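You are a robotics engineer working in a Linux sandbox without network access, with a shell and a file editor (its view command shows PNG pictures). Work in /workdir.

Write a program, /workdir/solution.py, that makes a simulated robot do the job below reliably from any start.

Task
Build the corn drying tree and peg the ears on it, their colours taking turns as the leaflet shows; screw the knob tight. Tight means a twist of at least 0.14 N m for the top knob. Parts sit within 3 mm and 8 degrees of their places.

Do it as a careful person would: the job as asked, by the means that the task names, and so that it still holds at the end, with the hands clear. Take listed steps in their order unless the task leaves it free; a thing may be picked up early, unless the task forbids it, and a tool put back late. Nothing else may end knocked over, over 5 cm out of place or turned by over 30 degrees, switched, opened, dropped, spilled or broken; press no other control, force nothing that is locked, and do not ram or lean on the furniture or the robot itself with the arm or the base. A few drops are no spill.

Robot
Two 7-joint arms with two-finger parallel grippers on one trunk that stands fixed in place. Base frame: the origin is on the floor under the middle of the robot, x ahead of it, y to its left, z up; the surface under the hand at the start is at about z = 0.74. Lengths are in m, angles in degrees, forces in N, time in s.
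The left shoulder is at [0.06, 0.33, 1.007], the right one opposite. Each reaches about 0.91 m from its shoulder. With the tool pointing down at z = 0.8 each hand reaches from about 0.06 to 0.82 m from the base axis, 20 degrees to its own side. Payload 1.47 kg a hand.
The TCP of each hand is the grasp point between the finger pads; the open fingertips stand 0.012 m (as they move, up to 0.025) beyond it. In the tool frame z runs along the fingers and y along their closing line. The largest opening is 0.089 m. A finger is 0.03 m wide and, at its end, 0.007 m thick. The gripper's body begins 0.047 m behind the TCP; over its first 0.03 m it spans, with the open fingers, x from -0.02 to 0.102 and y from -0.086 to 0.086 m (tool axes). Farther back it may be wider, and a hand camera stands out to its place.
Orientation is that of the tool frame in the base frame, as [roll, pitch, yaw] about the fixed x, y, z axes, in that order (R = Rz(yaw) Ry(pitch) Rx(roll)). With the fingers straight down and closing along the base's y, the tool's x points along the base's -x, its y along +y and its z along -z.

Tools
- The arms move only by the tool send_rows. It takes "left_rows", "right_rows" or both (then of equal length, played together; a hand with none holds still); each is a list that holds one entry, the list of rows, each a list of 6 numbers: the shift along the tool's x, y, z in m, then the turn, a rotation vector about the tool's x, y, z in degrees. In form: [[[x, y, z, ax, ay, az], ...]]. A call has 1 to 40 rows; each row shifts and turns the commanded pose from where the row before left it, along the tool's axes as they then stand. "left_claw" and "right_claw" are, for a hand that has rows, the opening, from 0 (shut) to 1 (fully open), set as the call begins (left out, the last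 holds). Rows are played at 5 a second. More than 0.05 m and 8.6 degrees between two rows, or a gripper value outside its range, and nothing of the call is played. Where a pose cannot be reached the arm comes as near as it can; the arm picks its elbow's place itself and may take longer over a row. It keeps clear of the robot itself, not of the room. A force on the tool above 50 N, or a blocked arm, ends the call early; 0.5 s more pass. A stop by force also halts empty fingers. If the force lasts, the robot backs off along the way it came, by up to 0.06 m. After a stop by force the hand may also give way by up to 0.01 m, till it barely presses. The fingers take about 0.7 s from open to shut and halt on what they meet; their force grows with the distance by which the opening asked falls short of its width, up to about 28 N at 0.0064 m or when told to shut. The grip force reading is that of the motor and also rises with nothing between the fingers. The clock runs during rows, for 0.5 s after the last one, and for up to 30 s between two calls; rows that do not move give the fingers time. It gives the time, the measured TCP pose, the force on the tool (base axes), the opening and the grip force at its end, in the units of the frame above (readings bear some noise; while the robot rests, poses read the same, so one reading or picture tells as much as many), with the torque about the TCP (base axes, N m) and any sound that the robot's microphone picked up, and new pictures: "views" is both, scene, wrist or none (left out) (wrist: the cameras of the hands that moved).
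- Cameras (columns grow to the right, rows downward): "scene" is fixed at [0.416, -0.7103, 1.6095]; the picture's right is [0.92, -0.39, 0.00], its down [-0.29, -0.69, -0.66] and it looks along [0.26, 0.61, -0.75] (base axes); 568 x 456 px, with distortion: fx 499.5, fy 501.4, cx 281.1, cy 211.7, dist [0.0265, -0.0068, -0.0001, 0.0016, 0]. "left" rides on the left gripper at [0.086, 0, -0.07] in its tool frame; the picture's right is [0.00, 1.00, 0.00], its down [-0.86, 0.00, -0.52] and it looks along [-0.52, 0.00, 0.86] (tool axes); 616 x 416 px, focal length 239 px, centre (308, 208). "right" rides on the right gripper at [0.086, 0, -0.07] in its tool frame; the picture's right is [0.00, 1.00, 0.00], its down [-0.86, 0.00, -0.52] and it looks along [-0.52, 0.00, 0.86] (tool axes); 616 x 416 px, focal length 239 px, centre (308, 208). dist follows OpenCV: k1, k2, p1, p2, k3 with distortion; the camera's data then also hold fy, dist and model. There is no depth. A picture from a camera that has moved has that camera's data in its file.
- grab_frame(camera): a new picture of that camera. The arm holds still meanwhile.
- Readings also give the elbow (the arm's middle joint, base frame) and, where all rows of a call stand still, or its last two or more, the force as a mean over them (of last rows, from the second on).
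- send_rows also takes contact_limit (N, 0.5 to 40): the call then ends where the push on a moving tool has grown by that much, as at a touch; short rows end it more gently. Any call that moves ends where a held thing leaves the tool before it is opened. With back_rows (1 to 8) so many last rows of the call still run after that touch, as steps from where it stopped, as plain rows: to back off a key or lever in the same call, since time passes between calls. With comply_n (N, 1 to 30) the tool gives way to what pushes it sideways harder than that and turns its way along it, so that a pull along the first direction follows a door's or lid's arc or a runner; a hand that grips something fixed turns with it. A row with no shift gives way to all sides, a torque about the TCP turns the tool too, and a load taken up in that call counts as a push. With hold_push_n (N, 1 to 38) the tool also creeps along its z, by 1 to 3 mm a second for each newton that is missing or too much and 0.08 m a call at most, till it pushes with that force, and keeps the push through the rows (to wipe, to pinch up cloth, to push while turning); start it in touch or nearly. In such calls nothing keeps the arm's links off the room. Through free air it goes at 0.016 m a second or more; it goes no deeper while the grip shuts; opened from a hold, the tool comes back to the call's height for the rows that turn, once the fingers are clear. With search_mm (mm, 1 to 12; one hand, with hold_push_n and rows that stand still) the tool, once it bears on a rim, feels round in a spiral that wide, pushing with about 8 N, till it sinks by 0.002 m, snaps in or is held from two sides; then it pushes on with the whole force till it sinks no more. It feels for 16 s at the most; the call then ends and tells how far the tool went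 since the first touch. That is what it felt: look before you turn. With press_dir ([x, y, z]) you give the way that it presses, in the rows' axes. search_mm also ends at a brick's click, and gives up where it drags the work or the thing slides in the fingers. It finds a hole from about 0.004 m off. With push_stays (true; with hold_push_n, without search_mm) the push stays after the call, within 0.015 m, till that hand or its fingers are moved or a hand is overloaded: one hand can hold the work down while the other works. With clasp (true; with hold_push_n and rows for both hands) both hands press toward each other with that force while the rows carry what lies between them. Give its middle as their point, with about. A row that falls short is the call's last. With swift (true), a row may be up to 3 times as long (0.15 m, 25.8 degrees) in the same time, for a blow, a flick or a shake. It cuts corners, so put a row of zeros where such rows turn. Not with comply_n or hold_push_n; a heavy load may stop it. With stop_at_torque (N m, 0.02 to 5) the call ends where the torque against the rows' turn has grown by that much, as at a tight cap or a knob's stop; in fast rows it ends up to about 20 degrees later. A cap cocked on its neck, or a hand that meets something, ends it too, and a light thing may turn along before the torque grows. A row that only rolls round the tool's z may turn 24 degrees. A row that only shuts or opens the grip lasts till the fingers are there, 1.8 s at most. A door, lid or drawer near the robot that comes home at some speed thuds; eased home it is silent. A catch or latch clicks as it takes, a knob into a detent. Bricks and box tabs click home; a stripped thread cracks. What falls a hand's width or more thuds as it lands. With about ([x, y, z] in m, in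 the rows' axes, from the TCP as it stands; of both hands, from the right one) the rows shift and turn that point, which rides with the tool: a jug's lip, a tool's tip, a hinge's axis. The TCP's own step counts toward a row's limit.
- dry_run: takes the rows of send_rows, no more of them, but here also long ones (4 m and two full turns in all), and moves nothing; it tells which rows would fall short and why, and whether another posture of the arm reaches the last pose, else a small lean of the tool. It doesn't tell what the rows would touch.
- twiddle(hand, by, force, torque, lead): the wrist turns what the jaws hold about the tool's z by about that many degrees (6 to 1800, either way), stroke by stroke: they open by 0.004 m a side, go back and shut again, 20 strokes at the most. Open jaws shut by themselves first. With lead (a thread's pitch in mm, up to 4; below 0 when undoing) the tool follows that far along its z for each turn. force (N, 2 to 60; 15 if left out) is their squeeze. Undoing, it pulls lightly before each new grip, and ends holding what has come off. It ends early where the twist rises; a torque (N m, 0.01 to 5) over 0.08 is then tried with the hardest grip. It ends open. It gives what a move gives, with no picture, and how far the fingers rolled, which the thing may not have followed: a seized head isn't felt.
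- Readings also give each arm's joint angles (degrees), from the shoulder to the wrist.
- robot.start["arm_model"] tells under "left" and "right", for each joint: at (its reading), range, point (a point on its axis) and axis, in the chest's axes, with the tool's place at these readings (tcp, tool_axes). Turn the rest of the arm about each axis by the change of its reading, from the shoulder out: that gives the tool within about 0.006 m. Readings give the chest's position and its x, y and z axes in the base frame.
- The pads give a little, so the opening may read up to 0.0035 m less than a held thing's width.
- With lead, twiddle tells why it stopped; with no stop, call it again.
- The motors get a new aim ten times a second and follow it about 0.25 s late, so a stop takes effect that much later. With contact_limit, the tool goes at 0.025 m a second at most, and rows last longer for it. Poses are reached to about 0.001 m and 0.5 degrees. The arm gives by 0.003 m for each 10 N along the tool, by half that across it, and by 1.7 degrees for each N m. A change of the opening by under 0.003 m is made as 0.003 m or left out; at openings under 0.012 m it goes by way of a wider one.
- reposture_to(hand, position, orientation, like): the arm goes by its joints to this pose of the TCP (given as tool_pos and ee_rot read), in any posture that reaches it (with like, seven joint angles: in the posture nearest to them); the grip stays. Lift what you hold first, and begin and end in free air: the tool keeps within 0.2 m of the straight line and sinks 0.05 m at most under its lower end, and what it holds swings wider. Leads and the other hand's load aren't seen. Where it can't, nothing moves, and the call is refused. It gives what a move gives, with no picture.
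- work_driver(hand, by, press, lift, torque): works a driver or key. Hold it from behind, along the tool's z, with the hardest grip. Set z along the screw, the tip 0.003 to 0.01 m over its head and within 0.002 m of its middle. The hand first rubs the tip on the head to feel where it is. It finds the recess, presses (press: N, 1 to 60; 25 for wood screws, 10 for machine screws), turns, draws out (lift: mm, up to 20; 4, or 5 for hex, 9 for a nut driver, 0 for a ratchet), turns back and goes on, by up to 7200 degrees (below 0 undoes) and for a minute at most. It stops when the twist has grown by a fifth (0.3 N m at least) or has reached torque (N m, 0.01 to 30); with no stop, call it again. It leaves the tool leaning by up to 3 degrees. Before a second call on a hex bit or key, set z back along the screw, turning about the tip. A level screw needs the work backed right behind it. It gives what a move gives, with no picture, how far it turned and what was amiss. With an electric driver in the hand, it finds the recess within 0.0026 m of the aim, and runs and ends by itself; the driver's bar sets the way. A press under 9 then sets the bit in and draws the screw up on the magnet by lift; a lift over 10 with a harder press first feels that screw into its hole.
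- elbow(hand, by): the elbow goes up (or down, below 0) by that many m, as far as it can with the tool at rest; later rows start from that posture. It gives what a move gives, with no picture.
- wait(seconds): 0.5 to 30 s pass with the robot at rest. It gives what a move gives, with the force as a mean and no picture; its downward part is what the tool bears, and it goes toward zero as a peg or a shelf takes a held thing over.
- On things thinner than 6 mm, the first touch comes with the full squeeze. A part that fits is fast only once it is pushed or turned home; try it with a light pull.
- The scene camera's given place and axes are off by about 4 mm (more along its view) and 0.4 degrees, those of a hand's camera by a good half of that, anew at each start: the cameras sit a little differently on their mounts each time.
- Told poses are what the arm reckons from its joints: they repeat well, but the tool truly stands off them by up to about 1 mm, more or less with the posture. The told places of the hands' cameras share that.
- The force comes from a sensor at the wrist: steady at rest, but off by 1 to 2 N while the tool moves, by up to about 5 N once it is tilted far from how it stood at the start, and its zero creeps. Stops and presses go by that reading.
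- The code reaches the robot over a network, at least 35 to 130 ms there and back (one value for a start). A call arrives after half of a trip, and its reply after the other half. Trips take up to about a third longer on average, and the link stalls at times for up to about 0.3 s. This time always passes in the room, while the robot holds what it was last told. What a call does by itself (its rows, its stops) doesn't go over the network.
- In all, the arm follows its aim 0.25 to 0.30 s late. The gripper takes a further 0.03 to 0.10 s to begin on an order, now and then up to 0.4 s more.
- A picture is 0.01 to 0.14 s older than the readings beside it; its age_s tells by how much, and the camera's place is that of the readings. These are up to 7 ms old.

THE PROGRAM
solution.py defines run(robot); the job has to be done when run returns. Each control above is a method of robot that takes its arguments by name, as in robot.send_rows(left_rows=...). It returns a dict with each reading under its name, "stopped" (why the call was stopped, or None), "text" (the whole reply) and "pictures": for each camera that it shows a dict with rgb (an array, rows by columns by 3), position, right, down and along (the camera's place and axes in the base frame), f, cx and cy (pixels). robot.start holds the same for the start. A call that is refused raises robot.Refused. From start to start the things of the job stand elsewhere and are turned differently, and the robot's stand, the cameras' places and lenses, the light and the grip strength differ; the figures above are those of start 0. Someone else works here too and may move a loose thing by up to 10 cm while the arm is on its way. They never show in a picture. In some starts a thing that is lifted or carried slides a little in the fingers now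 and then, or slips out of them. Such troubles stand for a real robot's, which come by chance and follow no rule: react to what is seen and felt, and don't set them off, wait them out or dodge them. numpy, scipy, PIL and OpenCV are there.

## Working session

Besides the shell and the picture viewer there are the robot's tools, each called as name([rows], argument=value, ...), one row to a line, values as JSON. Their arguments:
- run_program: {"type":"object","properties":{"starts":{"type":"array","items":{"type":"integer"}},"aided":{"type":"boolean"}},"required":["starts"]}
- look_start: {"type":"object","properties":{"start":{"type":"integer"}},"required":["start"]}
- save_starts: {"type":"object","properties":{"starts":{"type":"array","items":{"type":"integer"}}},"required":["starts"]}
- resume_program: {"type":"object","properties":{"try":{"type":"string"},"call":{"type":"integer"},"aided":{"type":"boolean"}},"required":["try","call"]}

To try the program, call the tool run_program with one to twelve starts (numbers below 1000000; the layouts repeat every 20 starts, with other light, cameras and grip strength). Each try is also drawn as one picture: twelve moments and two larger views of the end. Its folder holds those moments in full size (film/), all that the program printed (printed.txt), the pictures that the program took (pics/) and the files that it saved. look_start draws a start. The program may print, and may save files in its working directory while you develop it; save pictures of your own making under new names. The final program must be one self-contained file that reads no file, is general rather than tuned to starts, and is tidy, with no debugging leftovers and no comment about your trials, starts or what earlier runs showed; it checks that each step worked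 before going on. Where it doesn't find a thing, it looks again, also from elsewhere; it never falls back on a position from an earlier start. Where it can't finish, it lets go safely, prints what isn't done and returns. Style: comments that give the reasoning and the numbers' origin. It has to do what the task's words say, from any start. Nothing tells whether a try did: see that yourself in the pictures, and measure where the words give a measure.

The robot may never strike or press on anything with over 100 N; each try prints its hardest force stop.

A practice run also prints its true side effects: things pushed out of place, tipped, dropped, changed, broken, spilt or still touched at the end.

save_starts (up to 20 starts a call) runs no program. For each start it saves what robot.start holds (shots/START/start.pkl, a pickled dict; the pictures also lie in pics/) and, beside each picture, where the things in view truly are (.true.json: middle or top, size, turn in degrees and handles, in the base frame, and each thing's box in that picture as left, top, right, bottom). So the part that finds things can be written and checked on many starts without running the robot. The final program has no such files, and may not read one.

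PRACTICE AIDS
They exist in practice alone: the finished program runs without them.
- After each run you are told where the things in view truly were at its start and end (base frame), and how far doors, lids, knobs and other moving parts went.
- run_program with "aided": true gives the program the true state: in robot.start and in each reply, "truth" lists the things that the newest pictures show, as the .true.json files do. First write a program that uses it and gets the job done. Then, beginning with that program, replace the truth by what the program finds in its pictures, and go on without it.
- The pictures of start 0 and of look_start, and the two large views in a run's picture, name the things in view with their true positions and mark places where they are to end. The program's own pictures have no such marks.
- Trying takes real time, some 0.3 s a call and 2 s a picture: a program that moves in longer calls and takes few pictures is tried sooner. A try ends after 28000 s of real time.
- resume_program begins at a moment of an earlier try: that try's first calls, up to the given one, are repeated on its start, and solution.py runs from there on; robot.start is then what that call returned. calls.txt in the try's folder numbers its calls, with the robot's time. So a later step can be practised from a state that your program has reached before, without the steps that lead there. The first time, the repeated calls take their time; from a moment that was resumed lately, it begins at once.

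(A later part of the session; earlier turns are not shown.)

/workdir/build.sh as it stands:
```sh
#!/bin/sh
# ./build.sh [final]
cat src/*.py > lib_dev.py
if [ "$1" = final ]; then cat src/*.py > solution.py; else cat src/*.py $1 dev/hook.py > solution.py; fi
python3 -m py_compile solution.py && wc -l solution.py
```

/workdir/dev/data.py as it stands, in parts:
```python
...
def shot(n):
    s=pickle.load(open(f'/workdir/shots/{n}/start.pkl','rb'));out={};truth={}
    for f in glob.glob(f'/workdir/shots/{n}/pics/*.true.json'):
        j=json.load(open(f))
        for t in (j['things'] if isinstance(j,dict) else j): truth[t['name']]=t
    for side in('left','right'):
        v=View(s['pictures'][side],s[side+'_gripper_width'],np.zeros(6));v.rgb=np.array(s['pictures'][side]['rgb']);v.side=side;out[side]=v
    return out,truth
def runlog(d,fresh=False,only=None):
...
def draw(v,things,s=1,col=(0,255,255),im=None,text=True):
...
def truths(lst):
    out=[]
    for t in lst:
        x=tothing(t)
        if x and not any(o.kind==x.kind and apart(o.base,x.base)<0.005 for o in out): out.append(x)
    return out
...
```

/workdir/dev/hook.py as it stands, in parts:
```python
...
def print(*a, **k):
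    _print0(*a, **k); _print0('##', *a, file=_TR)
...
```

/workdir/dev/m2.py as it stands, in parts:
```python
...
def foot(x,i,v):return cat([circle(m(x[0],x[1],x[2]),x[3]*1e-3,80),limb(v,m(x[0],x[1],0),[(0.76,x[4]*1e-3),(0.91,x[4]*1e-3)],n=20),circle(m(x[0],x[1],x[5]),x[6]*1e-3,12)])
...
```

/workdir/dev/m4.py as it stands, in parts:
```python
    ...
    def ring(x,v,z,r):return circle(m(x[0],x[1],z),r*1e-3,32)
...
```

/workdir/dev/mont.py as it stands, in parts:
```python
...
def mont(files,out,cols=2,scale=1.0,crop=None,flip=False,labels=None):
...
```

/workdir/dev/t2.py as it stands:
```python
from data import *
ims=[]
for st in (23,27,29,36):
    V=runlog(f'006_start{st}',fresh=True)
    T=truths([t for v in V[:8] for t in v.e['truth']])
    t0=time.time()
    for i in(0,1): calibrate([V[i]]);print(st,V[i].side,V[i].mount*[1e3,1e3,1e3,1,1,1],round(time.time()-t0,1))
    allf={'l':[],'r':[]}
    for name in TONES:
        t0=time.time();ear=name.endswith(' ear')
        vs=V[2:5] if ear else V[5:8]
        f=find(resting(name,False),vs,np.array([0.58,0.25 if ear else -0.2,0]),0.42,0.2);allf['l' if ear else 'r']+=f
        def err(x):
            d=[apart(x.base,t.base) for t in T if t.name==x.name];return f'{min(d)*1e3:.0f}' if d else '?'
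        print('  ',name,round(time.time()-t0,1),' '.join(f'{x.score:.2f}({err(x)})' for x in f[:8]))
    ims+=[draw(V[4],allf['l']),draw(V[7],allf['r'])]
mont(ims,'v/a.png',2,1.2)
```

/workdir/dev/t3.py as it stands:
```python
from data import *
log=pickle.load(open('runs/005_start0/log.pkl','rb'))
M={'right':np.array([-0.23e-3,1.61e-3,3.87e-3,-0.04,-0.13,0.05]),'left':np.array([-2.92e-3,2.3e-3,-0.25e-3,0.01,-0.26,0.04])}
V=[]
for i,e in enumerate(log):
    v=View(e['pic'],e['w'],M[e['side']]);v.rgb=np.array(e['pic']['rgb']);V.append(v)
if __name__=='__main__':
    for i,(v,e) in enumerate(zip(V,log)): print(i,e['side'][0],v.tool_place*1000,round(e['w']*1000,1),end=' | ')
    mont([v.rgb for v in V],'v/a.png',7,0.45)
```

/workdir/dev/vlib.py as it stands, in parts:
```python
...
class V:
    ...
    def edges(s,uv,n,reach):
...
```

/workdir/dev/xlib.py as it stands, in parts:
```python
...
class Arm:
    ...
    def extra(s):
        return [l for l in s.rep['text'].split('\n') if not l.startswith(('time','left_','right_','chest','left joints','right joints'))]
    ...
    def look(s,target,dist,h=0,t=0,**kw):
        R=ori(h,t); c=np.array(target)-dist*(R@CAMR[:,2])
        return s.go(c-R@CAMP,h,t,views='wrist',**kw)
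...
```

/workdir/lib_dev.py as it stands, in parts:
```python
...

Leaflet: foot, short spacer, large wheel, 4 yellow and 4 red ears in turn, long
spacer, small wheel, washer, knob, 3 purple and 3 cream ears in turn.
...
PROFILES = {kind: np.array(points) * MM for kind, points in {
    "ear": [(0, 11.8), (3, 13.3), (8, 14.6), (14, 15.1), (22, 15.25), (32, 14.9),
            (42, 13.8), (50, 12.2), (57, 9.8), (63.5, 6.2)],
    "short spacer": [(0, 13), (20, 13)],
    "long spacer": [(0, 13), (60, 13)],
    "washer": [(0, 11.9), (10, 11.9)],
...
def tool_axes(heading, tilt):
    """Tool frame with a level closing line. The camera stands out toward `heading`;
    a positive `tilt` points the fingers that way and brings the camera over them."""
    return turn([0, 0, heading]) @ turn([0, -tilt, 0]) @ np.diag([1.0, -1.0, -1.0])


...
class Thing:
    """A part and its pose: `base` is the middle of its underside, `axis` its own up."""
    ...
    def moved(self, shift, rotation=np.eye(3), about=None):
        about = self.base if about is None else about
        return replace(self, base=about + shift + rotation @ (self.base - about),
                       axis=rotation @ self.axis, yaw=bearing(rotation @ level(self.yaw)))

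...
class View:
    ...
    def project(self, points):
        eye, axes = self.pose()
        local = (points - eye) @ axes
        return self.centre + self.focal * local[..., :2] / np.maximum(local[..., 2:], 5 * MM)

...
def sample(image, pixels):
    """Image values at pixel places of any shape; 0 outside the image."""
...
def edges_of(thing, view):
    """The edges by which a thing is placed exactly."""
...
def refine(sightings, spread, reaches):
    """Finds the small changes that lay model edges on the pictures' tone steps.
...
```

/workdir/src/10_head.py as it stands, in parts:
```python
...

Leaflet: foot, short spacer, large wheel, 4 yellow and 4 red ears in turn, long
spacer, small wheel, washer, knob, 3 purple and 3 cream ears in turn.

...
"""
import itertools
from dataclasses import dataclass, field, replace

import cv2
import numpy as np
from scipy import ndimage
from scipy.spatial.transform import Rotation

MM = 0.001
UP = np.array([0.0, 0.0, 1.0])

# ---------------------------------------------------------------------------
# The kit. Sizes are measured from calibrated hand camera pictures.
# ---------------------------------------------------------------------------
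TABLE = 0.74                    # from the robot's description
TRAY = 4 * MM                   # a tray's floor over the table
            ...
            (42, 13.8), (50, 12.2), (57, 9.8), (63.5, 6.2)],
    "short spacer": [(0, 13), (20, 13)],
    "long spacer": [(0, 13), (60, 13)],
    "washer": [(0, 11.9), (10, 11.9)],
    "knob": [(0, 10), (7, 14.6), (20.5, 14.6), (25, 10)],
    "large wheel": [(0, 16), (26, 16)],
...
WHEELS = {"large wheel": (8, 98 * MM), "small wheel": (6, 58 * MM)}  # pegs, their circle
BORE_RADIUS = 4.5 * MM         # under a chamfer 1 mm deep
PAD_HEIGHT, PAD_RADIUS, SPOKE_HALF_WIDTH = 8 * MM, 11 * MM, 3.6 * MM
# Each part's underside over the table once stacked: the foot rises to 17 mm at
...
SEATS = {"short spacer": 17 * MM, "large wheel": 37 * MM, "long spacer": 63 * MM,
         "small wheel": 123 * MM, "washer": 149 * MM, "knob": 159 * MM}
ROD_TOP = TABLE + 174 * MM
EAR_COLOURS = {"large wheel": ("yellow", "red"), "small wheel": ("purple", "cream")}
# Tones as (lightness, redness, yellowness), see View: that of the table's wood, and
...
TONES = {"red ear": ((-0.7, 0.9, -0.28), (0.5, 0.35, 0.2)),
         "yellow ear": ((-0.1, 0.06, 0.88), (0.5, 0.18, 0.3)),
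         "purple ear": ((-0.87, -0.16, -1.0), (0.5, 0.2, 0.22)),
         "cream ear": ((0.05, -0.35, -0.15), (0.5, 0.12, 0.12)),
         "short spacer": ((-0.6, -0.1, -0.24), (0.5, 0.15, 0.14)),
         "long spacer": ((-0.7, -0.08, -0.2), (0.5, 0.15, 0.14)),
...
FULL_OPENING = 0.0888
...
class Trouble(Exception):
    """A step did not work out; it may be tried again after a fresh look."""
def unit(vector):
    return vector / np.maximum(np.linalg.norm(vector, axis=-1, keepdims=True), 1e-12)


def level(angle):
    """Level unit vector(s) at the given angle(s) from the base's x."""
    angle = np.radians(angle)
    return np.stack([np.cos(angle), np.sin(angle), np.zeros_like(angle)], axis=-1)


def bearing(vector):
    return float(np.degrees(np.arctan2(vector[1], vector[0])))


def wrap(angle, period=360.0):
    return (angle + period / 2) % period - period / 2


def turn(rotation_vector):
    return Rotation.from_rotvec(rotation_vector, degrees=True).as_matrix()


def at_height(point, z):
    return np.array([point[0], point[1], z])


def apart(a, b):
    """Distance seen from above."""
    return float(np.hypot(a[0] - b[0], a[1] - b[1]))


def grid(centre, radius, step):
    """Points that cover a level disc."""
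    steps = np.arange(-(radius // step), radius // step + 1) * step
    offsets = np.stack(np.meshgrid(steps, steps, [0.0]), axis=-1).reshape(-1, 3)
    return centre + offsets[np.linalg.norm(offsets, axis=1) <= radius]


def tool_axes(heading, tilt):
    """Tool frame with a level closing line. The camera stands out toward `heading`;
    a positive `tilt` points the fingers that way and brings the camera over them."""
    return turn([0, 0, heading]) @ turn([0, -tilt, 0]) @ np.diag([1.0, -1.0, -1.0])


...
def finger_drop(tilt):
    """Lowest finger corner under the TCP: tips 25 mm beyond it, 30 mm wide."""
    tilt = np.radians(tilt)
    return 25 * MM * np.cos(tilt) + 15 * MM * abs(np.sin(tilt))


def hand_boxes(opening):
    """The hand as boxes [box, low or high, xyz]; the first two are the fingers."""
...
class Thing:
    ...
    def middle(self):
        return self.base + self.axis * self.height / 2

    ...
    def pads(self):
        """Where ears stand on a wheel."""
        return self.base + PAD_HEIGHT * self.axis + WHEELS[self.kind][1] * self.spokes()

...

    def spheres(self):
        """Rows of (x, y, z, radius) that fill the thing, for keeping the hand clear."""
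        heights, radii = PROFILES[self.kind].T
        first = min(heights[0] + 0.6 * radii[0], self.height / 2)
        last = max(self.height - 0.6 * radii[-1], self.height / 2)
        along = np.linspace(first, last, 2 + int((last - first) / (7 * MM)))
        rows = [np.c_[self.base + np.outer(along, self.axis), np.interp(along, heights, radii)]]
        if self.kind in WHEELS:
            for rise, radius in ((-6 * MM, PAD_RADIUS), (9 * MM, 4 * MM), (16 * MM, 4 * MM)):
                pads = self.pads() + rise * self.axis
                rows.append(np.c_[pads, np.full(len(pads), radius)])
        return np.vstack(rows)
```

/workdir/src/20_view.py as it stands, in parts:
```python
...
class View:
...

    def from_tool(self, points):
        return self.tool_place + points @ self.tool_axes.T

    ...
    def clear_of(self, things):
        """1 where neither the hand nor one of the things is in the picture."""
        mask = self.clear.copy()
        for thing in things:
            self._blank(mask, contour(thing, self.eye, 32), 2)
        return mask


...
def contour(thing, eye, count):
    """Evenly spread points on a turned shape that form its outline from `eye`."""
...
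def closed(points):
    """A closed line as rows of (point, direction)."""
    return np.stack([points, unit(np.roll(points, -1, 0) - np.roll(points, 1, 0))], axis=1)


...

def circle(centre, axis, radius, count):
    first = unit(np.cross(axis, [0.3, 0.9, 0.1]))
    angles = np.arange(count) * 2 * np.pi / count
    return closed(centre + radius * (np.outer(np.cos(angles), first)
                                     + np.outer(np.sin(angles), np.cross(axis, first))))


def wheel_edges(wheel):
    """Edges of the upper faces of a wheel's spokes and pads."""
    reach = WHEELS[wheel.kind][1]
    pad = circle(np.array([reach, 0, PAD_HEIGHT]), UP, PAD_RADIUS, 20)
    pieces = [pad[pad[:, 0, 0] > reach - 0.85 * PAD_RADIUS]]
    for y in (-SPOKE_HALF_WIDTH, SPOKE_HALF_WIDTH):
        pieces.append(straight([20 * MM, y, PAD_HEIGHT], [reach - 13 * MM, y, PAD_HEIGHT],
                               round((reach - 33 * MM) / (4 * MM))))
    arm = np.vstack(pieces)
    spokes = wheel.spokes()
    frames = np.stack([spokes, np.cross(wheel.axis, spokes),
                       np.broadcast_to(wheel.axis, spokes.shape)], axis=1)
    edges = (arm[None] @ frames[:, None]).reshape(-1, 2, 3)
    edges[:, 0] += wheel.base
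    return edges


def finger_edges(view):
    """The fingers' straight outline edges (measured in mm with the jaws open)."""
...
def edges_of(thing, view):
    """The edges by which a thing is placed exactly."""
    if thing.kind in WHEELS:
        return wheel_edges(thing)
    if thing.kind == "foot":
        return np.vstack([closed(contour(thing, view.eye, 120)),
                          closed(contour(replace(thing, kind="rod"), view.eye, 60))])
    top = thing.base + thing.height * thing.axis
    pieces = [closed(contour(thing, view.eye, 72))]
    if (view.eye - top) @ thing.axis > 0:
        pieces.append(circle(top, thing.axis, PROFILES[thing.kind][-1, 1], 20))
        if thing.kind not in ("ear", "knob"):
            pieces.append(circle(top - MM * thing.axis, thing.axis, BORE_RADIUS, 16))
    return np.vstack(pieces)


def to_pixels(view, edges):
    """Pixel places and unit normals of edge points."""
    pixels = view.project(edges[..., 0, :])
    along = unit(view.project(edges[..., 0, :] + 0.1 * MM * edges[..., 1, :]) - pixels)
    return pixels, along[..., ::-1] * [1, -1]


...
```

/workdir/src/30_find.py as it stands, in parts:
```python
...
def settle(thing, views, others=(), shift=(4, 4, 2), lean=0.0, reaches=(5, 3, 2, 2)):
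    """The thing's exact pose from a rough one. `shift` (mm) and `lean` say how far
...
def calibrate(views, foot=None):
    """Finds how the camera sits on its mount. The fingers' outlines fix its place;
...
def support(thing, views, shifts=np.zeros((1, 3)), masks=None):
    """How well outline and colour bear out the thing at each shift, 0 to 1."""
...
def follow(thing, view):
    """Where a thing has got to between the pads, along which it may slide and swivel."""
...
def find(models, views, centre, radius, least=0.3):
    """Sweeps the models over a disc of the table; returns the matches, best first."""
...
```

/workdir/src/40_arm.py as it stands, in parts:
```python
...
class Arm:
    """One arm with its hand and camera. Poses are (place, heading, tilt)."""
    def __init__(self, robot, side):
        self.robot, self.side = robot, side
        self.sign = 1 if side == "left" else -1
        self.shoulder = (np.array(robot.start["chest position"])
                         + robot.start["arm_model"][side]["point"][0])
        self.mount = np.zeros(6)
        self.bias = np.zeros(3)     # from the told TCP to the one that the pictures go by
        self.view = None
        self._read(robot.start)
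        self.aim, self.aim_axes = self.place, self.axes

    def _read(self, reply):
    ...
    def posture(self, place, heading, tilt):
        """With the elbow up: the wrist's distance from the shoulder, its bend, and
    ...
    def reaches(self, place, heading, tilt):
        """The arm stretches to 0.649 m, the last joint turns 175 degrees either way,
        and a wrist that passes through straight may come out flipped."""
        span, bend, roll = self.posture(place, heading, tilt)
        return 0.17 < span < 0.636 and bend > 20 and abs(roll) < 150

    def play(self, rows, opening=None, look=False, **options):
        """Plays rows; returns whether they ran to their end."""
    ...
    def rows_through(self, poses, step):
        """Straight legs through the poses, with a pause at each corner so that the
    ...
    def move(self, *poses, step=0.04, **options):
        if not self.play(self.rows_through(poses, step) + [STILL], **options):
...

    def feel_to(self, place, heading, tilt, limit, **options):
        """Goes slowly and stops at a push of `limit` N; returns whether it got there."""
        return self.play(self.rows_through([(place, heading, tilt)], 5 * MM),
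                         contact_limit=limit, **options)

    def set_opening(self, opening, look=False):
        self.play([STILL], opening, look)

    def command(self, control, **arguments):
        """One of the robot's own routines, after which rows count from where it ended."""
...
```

```bash
cd /workdir && cat > dev/t5.py <<'EOF'
from t3 import *
P=lambda *a:np.array(a)
cases=[('short spacer','',P(0.4473,-0.0643,.744),[0,1],1,2),('long spacer','',P(0.4445,-0.1767,.744),[0,1,21,22],22,23),('washer','',P(0.4457,-0.1203,.744),[0,1,21,22,31,32],32,33),('knob','',P(0.449,-0.0074,.744),[21,22,31,32,36,37],37,38)]
for k,c,b,ws,j,n in cases:
    t=Thing(k,b);p0=PROFILES[k].copy();N=p0.size
    def sight(ch):
        d=ch[3:].reshape(-1,2).copy()
        if len(d)==2: d[1,1]=d[0,1]
        PROFILES[k][:]=p0+d;u=t.moved(ch[:3]);h=u.moved(V[n].tool_place-V[j].tool_place,V[n].tool_axes@V[j].tool_axes.T,V[j].tool_place)
        return [(V[i],edges_of(u,V[i]),V[i].clear) for i in ws]+[(V[n],edges_of(h,V[n]),V[n].clear)]
    sp=np.r_[1e-3,1e-3,1e-4,0,np.full(N-1,1e-3)]
    ch,sc=refine(sight,sp,(3,2,2,2,2));sight(ch);print(k,ch[:3]*1e3,(PROFILES[k]*1e3).round(2).tolist(),sc)
EOF
python3 dev/t5.py; grep -n -i -B1 -A2 "stop\|touch\|contact" runs/005_start0/printed.txt | cut -c1-260 | head -60
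```

```text
short spacer [-0.156  0.168 -0.001] [[0.0, 12.8], [19.97, 12.8]] 0.736
long spacer [-0.076 -0.159  0.081] [[0.0, 12.74], [59.87, 12.74]] 0.9320843091334895
washer [0.145 0.351 0.093] [[0.0, 11.39], [10.18, 11.39]] 0.8813559322033898
knob [-0.398  0.285  0.03 ] [[0.0, 8.16], [8.5, 14.63], [19.51, 14.67], [24.15, 9.99]] 0.8971631205673759
31-r 49.4  [ 0.6154 -0.0984  0.9606] err [ 0.7  0.7 -0.7] [-0.09  0.2  -0.04]  F [-0.7  0.2 -0.3] w 0.0308 
32:r 56.0  [ 0.6154 -0.0984  0.803 ] err [ 1.6  1.5 16.7] [-0.09  0.2  -0.04] cam [ 0.98  0.69 16.76] [-0.09  0.21  0.02] F [-0.6  0.2  0.1] w 0.0308 stopped in row 30 (right hand): the force on the tool changed by as much as was asked; the commanded pose now 
33-   z [ 0.6165 -0.0974  0.8198] [-0.07 -0.03 -0.06]
34-r 57.3  [ 0.6154 -0.0984  0.8198] err [ 1.6  1.6 -0.2] [-0.09  0.2  -0.04]  F [-0.6  0.3  0.8] w 0.0443 
--
49-l 77.8  [ 0.5472 -0.028   0.844 ] err [ 0.5  0.7 -0. ] [ 0.  -0.2  0.3]  F [-0.1 -0.2 -0.1] w 0.03 
50:l 80.0  [ 0.5472 -0.028   0.812 ] err [0.3 0.2 6.8] [ 0.  -0.2  0.3] cam [ 0.62 -0.05  6.84] [ 0.02 -0.21  0.29] F [-0.2  0.   0.8] w 0.03 stopped in row 8 (left hand): the force on the tool changed by as much as was asked; the commanded pose now lies on th
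51-   z [ 0.5475 -0.0279  0.8186] [ 0.01 -0.03  0.  ]
52-       large peg wheel [0.616, -0.098, 0.792] -91.0 3 [0.769, 0.814]
--
105-r 125.9  [ 0.6154 -0.0984  0.9926] err [ 0.4  1.1 -0.5] [0.12 0.26 0.1 ]  F [ 0.  -0.2  0. ] w 0.0259 
106:r 129.4  [ 0.6154 -0.0984  0.866 ] err [ 0.4  0.8 62.4] [0.12 0.26 0.1 ] cam [-0.17  0.07 62.71] [0.07 0.24 0.12] F [ 1.3  0.3 -0.2] w 0.0259 stopped in row 15 (right hand): the force on the tool changed by as much as was asked; the commanded pose now lies
107-   z [ 0.6155 -0.0984  0.9288] [0.02 0.01 0.01]
108-r 130.6  [ 0.6154 -0.0984  0.9288] err [0.5 0.9 0.4] [0.12 0.26 0.1 ]  F [-0.1  0.1  0.2] w 0.04 
--
123-r 148.2  [ 0.6154 -0.0984  0.9566] err [ 1.1  0.7 -0.3] [-0.05  0.09  0.1 ]  F [ 0.1  0.  -0.8] w 0.0321 
124:r 151.6  [ 0.6154 -0.0984  0.885 ] err [ 1.1  0.8 13.2] [-0.14  0.04  0.1 ] cam [ 0.41 -0.04 13.29] [-0.13  0.07  0.14] F [-0.1  0.1  0.7] w 0.0321 stopped in row 14 (right hand): the force on the tool changed by as much as was asked; the commanded pose no
125-   z [ 0.6156 -0.0987  0.8982] [-0.04 -0.03  0.01]
126-r 152.8  [ 0.6154 -0.0984  0.8982] err [ 1.1  0.8 -0.1] [-0.14  0.04  0.1 ]  F [-0.1  0.2  0. ] w 0.044 
--
141-r 169.5  [ 0.6154 -0.0984  0.9486] err [ 0.9  1.  -0.9] [-0.01  0.22  0.1 ]  F [0.2 0.1 0. ] w 0.024 
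142:r 172.0  [ 0.6154 -0.0984  0.903 ] err [ 1.1  1.2 12.8] [0.04 0.14 0.1 ] cam [ 0.44  0.27 13.15] [-0.02  0.18  0.08] F [ 0.2 -0.1  0.8] w 0.024 stopped in row 9 (right hand): the force on the tool changed by as much as was asked; the commanded pose now lie
143-   z [ 0.6158 -0.0978  0.916 ] [-0.01  0.03  0.02]
144-r 173.2  [ 0.6154 -0.0984  0.916 ] err [ 1.   1.2 -0.2] [0.04 0.14 0.1 ]  F [0.4 0.  0. ] w 0.0367 
--
158-r 189.7  [ 0.6154 -0.0984  0.9546] err [1.1 0.5 0.4] [-0.  -0.  -0.1]  F [0. 0. 0.] w 0.03 
159:r 191.2  [ 0.6154 -0.0984  0.915 ] err [ 1.4  1.1 24.7] [-0.  -0.  -0.1] cam [ 0.83  0.2  24.75] [-0.04  0.02 -0.05] F [ 0.  -0.2  0.5] w 0.03 stopped in row 5 (right hand): the force on the tool changed by as much as was asked; the commanded pose now lies
160-   z [ 0.6159 -0.0982  0.9398] [-0.01 -0.01  0.02]
161-r 242.1 twiddle [ 0.6163 -0.0979  0.9384] err [0. 0. 0.] [0. 0. 0.]  F [ 0.  -0.1 -0.1] w 0.0448  fingers rolled: 720.0 strokes: 6
--
172-       small peg wheel [0.616, -0.098, 0.877] -64.0 1 [0.862, 0.893]
173:r 345.3 twiddle [ 0.616  -0.0975  0.934 ] err [0. 0. 0.] [0. 0. 0.]  F [-0.1  0.2  0. ] w 0.0448 the twist at the wrist rose to the torque asked for fingers rolled: 659.0 strokes: 6 stopped: the twist at the wrist rose to the torque asked for
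174-[ 27.1  27.   -5.7  86.4   3.   66.3 102.8] [-0.03  0.    0.01]
175-r 346.7  [ 0.616  -0.0975  0.934 ] err [0.  0.1 0. ] [0. 0. 0.] cam [-0.83 -0.65 -0.02] [-0.04 -0.01  0.03] F [0.  0.1 0.1] w 0.0421 
```

```bash
cd /workdir && python3 - <<'EOF'
s=open('src/10_head.py').read()
s=s.replace('''[(0, 13), (20, 13)]''','[(0, 12.8), (20, 12.8)]').replace('[(0, 13), (60, 13)]','[(0, 12.75), (60, 12.75)]').replace('[(0, 11.9), (10, 11.9)]','[(0, 11.5), (10, 11.5)]').replace('[(0, 10), (7, 14.6), (20.5, 14.6), (25, 10)]','[(0, 8.2), (8.5, 14.6), (19.5, 14.6), (24.2, 10)]')
open('src/10_head.py','w').write(s)
EOF
cat > dev/t6.py <<'EOF'
from data import *
vs,_=shot(0)
for v in vs.values(): calibrate([v]);print(v.side,v.mount*[1e3,1e3,1e3,1,1,1])
for st in (27,36,29):
    V=runlog(f'006_start{st}',fresh=True)
    T=truths([t for v in V[:8] for t in v.e['truth']]);foot=[t for t in T if t.kind=='foot'][0]
    for i in(0,1): calibrate([V[i]])
    for mode in (0,1):
        if mode:
            calibrate(V[8:10],foot)
            if st!=29: calibrate(V[10:12],foot)
        print(st,'mounts',V[0].mount*[1e3,1e3,1e3,1,1,1],V[1].mount*[1e3,1e3,1e3,1,1,1])
        for v in V[8:12 if st!=29 else 10]:
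            f=settle(foot,[v],shift=(3,3,0.01));g=settle(foot,[v],shift=(3,3,2));print('   ',v.side,(f.base-foot.base)*1e3,round(f.score,2),(g.base-foot.base)*1e3)
EOF
python3 dev/t6.py
```

```text
left [-3.176  2.224 -0.523 -0.002 -0.001  0.001]
right [-0.382  1.566  3.717 -0.005 -0.     0.003]
27 mounts [ 0.733  1.85  -0.967 -0.006  0.001  0.003] [-0.741 -0.556  2.679 -0.006 -0.001  0.005]
    right [-0.22   0.258 -0.   ] 0.94 [-0.227  0.12  -0.696]
    right [-0.171  0.893 -0.001] 0.89 [-0.388  0.963 -1.355]
    left [ 1.782  0.321 -0.   ] 0.94 [ 1.782  0.341 -0.138]
    left [ 0.525 -0.057 -0.   ] 0.9 [ 0.463 -0.082 -0.444]
27 mounts [ 0.612  1.55  -1.214 -0.188  0.126 -0.039] [-0.816 -0.229  2.363 -0.131  0.1    0.249]
    right [ 0.066  0.623 -0.   ] 0.98 [ 0.059  0.527 -0.632]
    right [ 0.078  0.461 -0.001] 0.9 [-0.126  0.526 -1.147]
    left [ 1.366 -0.249  0.   ] 0.95 [ 1.37  -0.254  0.069]
    left [ 1.189 -0.223 -0.   ] 0.89 [ 1.156 -0.268 -0.469]
36 mounts [ 0.508  1.495 -0.653 -0.006 -0.     0.003] [-0.566  0.714 -2.228  0.    -0.    -0.001]
    right [-0.064 -0.593  0.   ] 0.94 [-0.058 -0.578  0.103]
    right [ 0.619 -1.44  -0.   ] 0.85 [ 0.594 -1.41  -0.365]
    left [ 0.378 -0.84   0.   ] 0.98 [ 0.365 -0.839  0.081]
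    left [-0.838  0.074 -0.   ] 0.94 [-0.818 -0.082 -0.916]
36 mounts [ 0.581  0.921 -0.686 -0.284 -0.016 -0.079] [-0.373  0.563 -2.034 -0.049 -0.16  -0.053]
    right [-0.048 -1.271  0.   ] 0.97 [-0.049 -1.244  0.168]
    right [-0.008 -1.151 -0.   ] 0.88 [-0.03  -1.126 -0.248]
    left [-0.514 -0.955 -0.   ] 0.97 [-0.444 -0.945 -0.315]
    left [-0.541 -0.931 -0.   ] 0.96 [-0.535 -0.983 -0.234]
29 mounts [ 0.479  1.121 -0.203 -0.004  0.     0.001] [ 1.218  2.506 -0.779 -0.005  0.     0.002]
    right [-1.524 -0.955 -0.   ] 0.92 [-1.538 -0.964 -0.09 ]
    right [-1.356 -0.12  -0.   ] 0.98 [-1.37  -0.101 -0.108]
29 mounts [ 0.479  1.121 -0.203 -0.004  0.     0.001] [ 1.069  2.3   -1.031 -0.116  0.131 -0.014]
    right [-1.053 -0.606 -0.   ] 0.91 [-1.061 -0.611 -0.062]
    right [-1.176 -0.579  0.   ] 0.97 [-1.175 -0.581  0.011]
```

```bash
cd /workdir && cat > dev/t7.py <<'EOF'
from data import *
ims=[]
xs=np.arange(1.3,0.15,-0.0025);ys=np.arange(0.9,-0.9,-0.0025)
G=np.stack([*np.meshgrid(xs,ys,indexing='ij'),np.full((len(xs),len(ys)),0.74)],-1)
for st in (23,27,29,36):
    V=runlog(f'006_start{st}',fresh=True)
    for i in(0,1): calibrate([V[i]])
    best=np.full(G.shape[:2],9.);im=np.zeros(G.shape,np.uint8)
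    for v in V[:8]:
        p=v.project(G);ok=sample(v.clear,p)>0.99;d=np.linalg.norm((G-v.eye)[...,:2],axis=-1);m=ok&(d<best);best[m]=d[m];im[m]=sample(v.rgb,p)[m]
    for x in np.arange(0.2,1.3,0.1): r=int((1.3-x)/0.0025);im[r,::4]=255;cv2.putText(im,f'{x:.1f}',(0,r),0,0.4,(0,255,255))
    for y in np.arange(-0.8,0.9,0.1): c=int((0.9-y)/0.0025);im[::4,c]=255;cv2.putText(im,f'{y:.1f}',(c-10,455),0,0.35,(0,255,255))
    ims.append(im)
mont(ims,'v/a.png',2,1.2)
EOF
python3 dev/t7.py; python3 dev/mont.py shots '3/pics/*scene' '9/pics/*scene' '16/pics/*scene' -c 3 -o v/b.png
```

```text
(no output)
```

View /workdir/v/a.png

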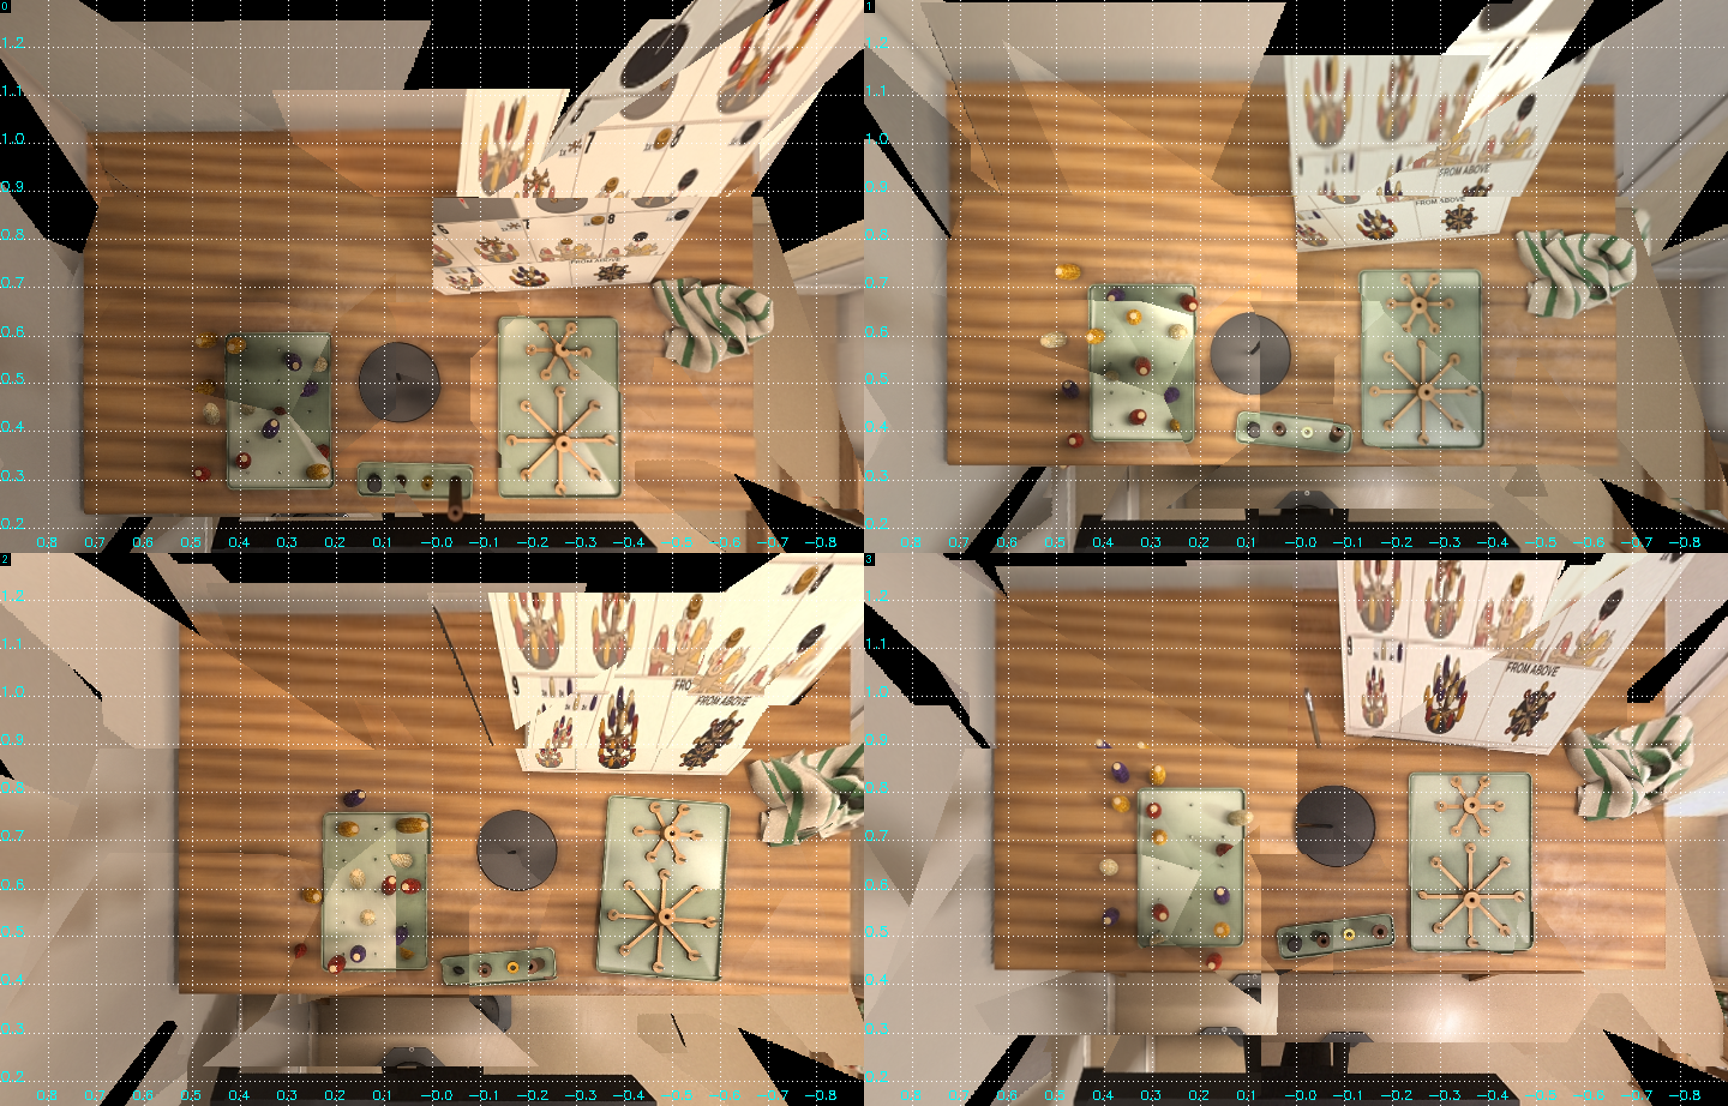

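View /workdir/v/b.png

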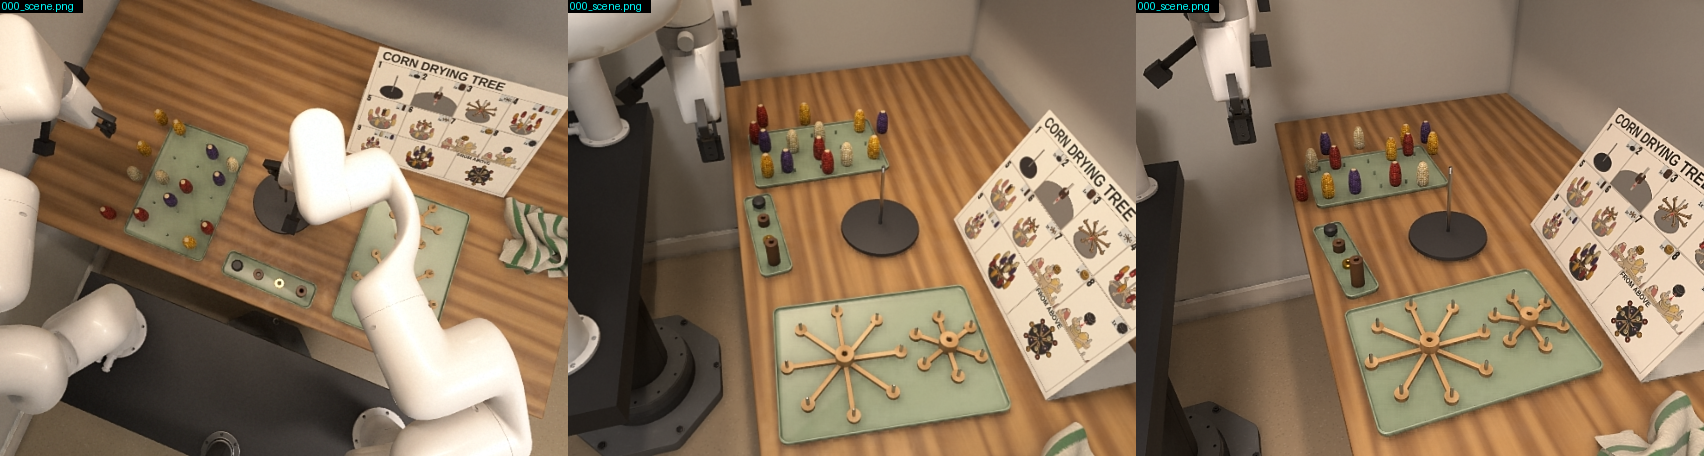

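```bash
cd /workdir && python3 - <<'EOF'
s=open('src/10_head.py').read()
old=s[s.index("    def spheres(self):"):]
new='''    def surface(self):
        """Points on the thing, for keeping the hand clear of it."""
        heights, radii = PROFILES[self.kind].T
        if self.lean > UPRIGHT:
            along = np.linspace(heights[0], heights[-1], 2 + int(self.height / (9 * MM)))
        else:       # what lies under the widest ring is out of harm's way
            along = heights[np.flatnonzero(radii == radii.max())[-1]:]
        rings = [(self.base + height * self.axis, np.interp(height, heights, radii))
                 for height in along]
        if self.kind in WHEELS:
            for pad in self.pads():
                rings += [(pad, PAD_RADIUS), (pad + PEG_LENGTH * self.axis, 3 * MM)]
        return np.vstack([ring(centre, self.axis, radius, 4 + int(radius / (1.8 * MM)))
                          for centre, radius in rings])


'''
s=s.replace(old,new)
s=s.replace('''def tool_axes(heading, tilt):''','''def ring(centre, axis, radius, count):
    first = unit(np.cross(axis, [0.3, 0.9, 0.1]))
    angles = np.arange(count) * 2 * np.pi / count
    return centre + radius * (np.outer(np.cos(angles), first)
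                              + np.outer(np.sin(angles), np.cross(axis, first)))


def tool_axes(heading, tilt):''')
s=s.replace('''    return turn([0, 0, heading]) @ turn([0, -tilt, 0]) @ np.diag([1.0, -1.0, -1.0])''','''    ahead, (cosine, sine, _) = level(heading), level(tilt)
    return np.array([cosine * ahead + sine * UP, level(heading - 90), sine * ahead - cosine * UP]).T''')
s=s.replace("PAD_HEIGHT, PAD_RADIUS, SPOKE_HALF_WIDTH = 8 * MM, 11 * MM, 3.6 * MM","PAD_HEIGHT, PAD_RADIUS, PEG_LENGTH, SPOKE_HALF_WIDTH = 8 * MM, 11 * MM, 20 * MM, 3.6 * MM")
s=s.replace('''EAR_COLOURS =''','''UPRIGHT = 12.0                  # a thing that leans more than this has fallen over
EAR_COLOURS =''')
open('src/10_head.py','w').write(s)

s=open('src/20_view.py').read()
old=s[s.index("def circle("):s.index("def wheel_edges")]
s=s.replace(old,'')
s=s.replace("circle(np.array([reach, 0, PAD_HEIGHT]), UP, PAD_RADIUS, 20)","closed(ring(np.array([reach, 0, PAD_HEIGHT]), UP, PAD_RADIUS, 20))")
old=s[s.index("    top = thing.base + thing.height * thing.axis"):s.index("def to_pixels")]
new='''    if thing.kind == "peg":
        return closed(contour(thing, view.eye, 20))
    top = thing.base + thing.height * thing.axis
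    lines = [contour(thing, view.eye, 72)]
    if (view.eye - top) @ thing.axis > 0:
        lines.append(ring(top, thing.axis, PROFILES[thing.kind][-1, 1], 20))
        if thing.kind not in ("ear", "knob"):
            lines.append(ring(top - MM * thing.axis, thing.axis, BORE_RADIUS, 16))
    return np.vstack([closed(line) for line in lines])


'''
s=s.replace(old,new)
s=s.replace('''    def from_tool(self, points):''','''    def overlooks(self, points):
        """Flatter than 40 degrees, things hide each other too much."""
        return unit(self.eye - points)[..., 2] > 0.64

    def from_tool(self, points):''')
open('src/20_view.py','w').write(s)
EOF
cat > src/30_find.py <<'EOF'
# ---------------------------------------------------------------------------
# Finding things
# ---------------------------------------------------------------------------
def calibrate(view):
    """Finds how the camera sits on its mount, from the fingers' outlines."""
    everywhere = np.ones_like(view.clear)
    shifts = np.array(list(itertools.product(np.arange(-7, 8) * MM, repeat=3)))
    matches, _ = edge_match(view, finger_edges(view), -shifts @ view.tool_axes.T, everywhere)
    rough = shifts[np.argmax(matches)]

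    def sightings(change):
        view.mount[:3] = rough + change
        return [(view, finger_edges(view), everywhere)]

    view.mount[:3] = rough + refine(sightings, [3 * MM] * 3, (4, 3, 2, 2))[0]


def hides(other, thing, eye):
    if other.kind in ("foot", "peg"):
        return False
    if thing.kind in WHEELS or thing.kind == "foot":    # flat and wide: all above hides it
        return other.middle[2] > thing.middle[2]
    return np.linalg.norm(other.middle - eye) < np.linalg.norm(thing.middle - eye) - 5 * MM


def sight_of(thing, view, others):
    """The part of the picture in which neither the hand nor others hide the thing."""
    return view.clear_of(other for other in others if hides(other, thing, view.eye))


def settle(thing, views, others=(), riders=(), shift=(3, 3, 2), lean=0.0, reaches=(5, 3, 2, 2)):
    """The thing's exact pose from a rough one, scored by the share of its edges that
    are found. `shift` (mm) and `lean` say how far off it may be. `others` may hide
    it; `riders` move with it and lend it their edges."""
    parts = [(part, view, sight_of(part, view, others))
             for view in views for part in (thing, *riders)]

    def sightings(change):
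        motion = change[:3], turn(change[3:]), thing.middle
        return [(view, edges_of(part.moved(*motion), view), mask) for part, view, mask in parts]

    spin = 4.0 if thing.kind in WHEELS or thing.lean > UPRIGHT else 0.0
    change, share = refine(sightings, [*np.multiply(shift, MM), lean, lean, spin], reaches)
    return replace(thing.moved(change[:3], turn(change[3:]), thing.middle), score=share)


def edge_match(view, edges, shifts, mask):
    """For each shift of the edges: how well the picture's edges run along them (1 at
    best, 0 by chance) times the share of them in sight, and that share."""
    x, y = to_pixels(view, edges)[1].T
    pixels = view.project(edges[:, 0] + shifts[:, None])
    visible = sample(mask, pixels)
    match = (sample(view.grain, pixels) * np.c_[x * x - y * y, 2 * x * y]).sum(axis=2)
    return (match * visible).mean(axis=1), visible.mean(axis=1)


def likeness(tones, name):
    usual, spread = TONES[name]
    return np.exp(-0.5 * (((tones - np.float32(usual)) / np.float32(spread)) ** 2).sum(axis=-1))


def support(thing, views, masks, shifts=np.zeros((1, 3))):
    """How well outline and colour bear out the thing at each shift, 0 to 1."""
    sums = np.zeros((4, len(shifts)))
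    for view, mask in zip(views, masks):
        if len(views) == 1 or view.overlooks(thing.middle):
            sums[:2] += edge_match(view, edges_of(thing, view), shifts, mask)
            inside = thing.middle + 0.6 * (contour(thing, view.eye, 12) - thing.middle)
            pixels = view.project(inside + shifts[:, None])
            alike, visible = likeness(sample(view.tones, pixels), thing.name), sample(mask, pixels)
            sums[2:] += (alike * visible).mean(axis=1), visible.mean(axis=1)
    outline, colour = sums[::2] / np.maximum(sums[1::2], 0.7)   # a glimpse is no proof
    return outline * np.minimum(colour / 0.45, 1)


def follow(thing, view):
    """Where a thing has got to between the pads, along which it may slide and swivel."""
    def exactly(rough):
        return settle(rough, [view], shift=(1.5, 1.5, 1.5), lean=2, reaches=(4, 3, 2, 2))

    stayed = exactly(thing)
    if stayed.score > 0.8:
        return stayed
    steps = np.arange(-14, 25) * MM
    shifts = np.array([(x, 0, z) for x in steps[:29] for z in steps]) @ view.tool_axes.T
    turns = [angle * view.tool_axes[:, 1] for angle in np.arange(-30, 31, 2.5)]
    if thing.kind in WHEELS:    # the hub has twelve flats and may roll onto one
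        turns = turns[9:-9] + [angle * thing.axis for angle in np.arange(-16, 17, 2)]
    poses = []
    for rotation in turns:
        turned = thing.moved(np.zeros(3), turn(rotation), thing.middle)
        match, seen = edge_match(view, edges_of(turned, view), shifts, view.clear)
        # Of equal matches, the one nearest to the last known pose is taken.
        scores = (match / np.maximum(seen, 0.6) - 5 * np.linalg.norm(shifts, axis=1)
                  - np.linalg.norm(rotation) / 400)
        poses.append(replace(turned.moved(shifts[np.argmax(scores)]), score=scores.max()))
    slid = exactly(best(poses))
    return slid if slid.score > stayed.score + 0.05 else stayed


def resting(name, lying=False):
    """The ways a thing may rest, halfway between table and tray, its middle at x = y = 0."""
    colour, kind = name.split() if name.endswith(" ear") else ("", name)
    thing = Thing(kind, UP * (TABLE + (0 if kind == "foot" else TRAY / 2)), colour=colour)
    if kind in WHEELS:          # in turns that move the pads by 5 mm
        count, reach = WHEELS[kind]
        return [replace(thing, yaw=yaw) for yaw in np.arange(0, 360 / count, 0.3 / reach)]
    axes = level(np.arange(0, 360, 15)) if lying else []
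    return [thing] + [replace(thing, axis=axis,
                              base=thing.base + thing.radius * UP - axis * thing.height / 2)
                      for axis in axes]


def find(models, views, centre, radius, others=()):
    """Sweeps the models over a disc of the table; returns the matches, best first."""
    model = models[-1]
    masks = [sight_of(model.moved(at_height(centre, 0)), view, others) for view in views]
    spots = grid(at_height(centre, 0), radius, 2.5 * MM)
    # Only spots that show the thing's colour in most pictures are worth a closer look.
    votes, voters = np.zeros((2, len(spots)))
    window = np.ones([1 + 2 * round(300 * model.radius)] * 2)
    for view, mask in zip(views, masks):
        alike = cv2.dilate(cv2.blur(likeness(view.tones, model.name), (3, 3)), window) > 0.4
        pixels = view.project(spots + model.middle)
        voting = sample(cv2.dilate(mask, window), pixels) * view.overlooks(spots + model.middle)
        votes += voting * sample(np.float32(alike), pixels)
        voters += voting
    spots = spots[votes > 0.55 * voters]
    if model.kind in WHEELS:    # coloured like the table, so the hub's top narrows it down
        top = closed(ring(at_height(centre, model.base[2] + model.height), UP, model.radius, 16))
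        match, seen = sum(np.array(edge_match(view, top, spots - at_height(centre, 0), mask))
                          * view.overlooks(spots + model.middle)
                          for view, mask in zip(views, masks))
        spots = spots[np.argsort(-match / (seen + 0.5))[:200]]
    matches = []
    tiles = np.round(spots / (40 * MM))     # the outline hardly changes within a tile
    for tile in np.unique(tiles, axis=0):
        within = spots[(tiles == tile).all(axis=1)]
        for model in models:
            placed, shifts = model.moved(within.mean(axis=0)), within - within.mean(axis=0)
            scores = support(placed, views, masks, shifts)
            matches += [replace(placed.moved(shifts[index]), score=scores[index])
                        for index in np.argsort(-scores)[:8] if scores[index] > SEEN]
    return distinct(matches)


def best(things):
    return max(things, key=lambda thing: thing.score)


def distinct(things):
    """Of things that would take up the same room, keeps the best supported."""
    kept = []
    for thing in sorted(things, key=lambda thing: -thing.score):
        if all(apart(thing.middle, other.middle) > 0.85 * (thing.radius + other.radius)
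               for other in kept):
            kept.append(thing)
    return kept


def place_exactly(thing, views, others):
    """Settles a loose thing. Upright, it stands on the table or on a tray's floor."""
    views = [view for view in views if view.overlooks(thing.middle)] or views
    if thing.lean > UPRIGHT:
        return settle(thing, views, others, shift=(3, 3, 3 if len(views) > 1 else 0.5), lean=6)
    if len(views) > 1:
        thing = settle(thing, views, others)
    floor = TABLE + TRAY * (thing.base[2] > TABLE + TRAY / 2)
    return settle(replace(thing, base=at_height(thing.base, floor)), views, others, shift=(3, 3, 0))


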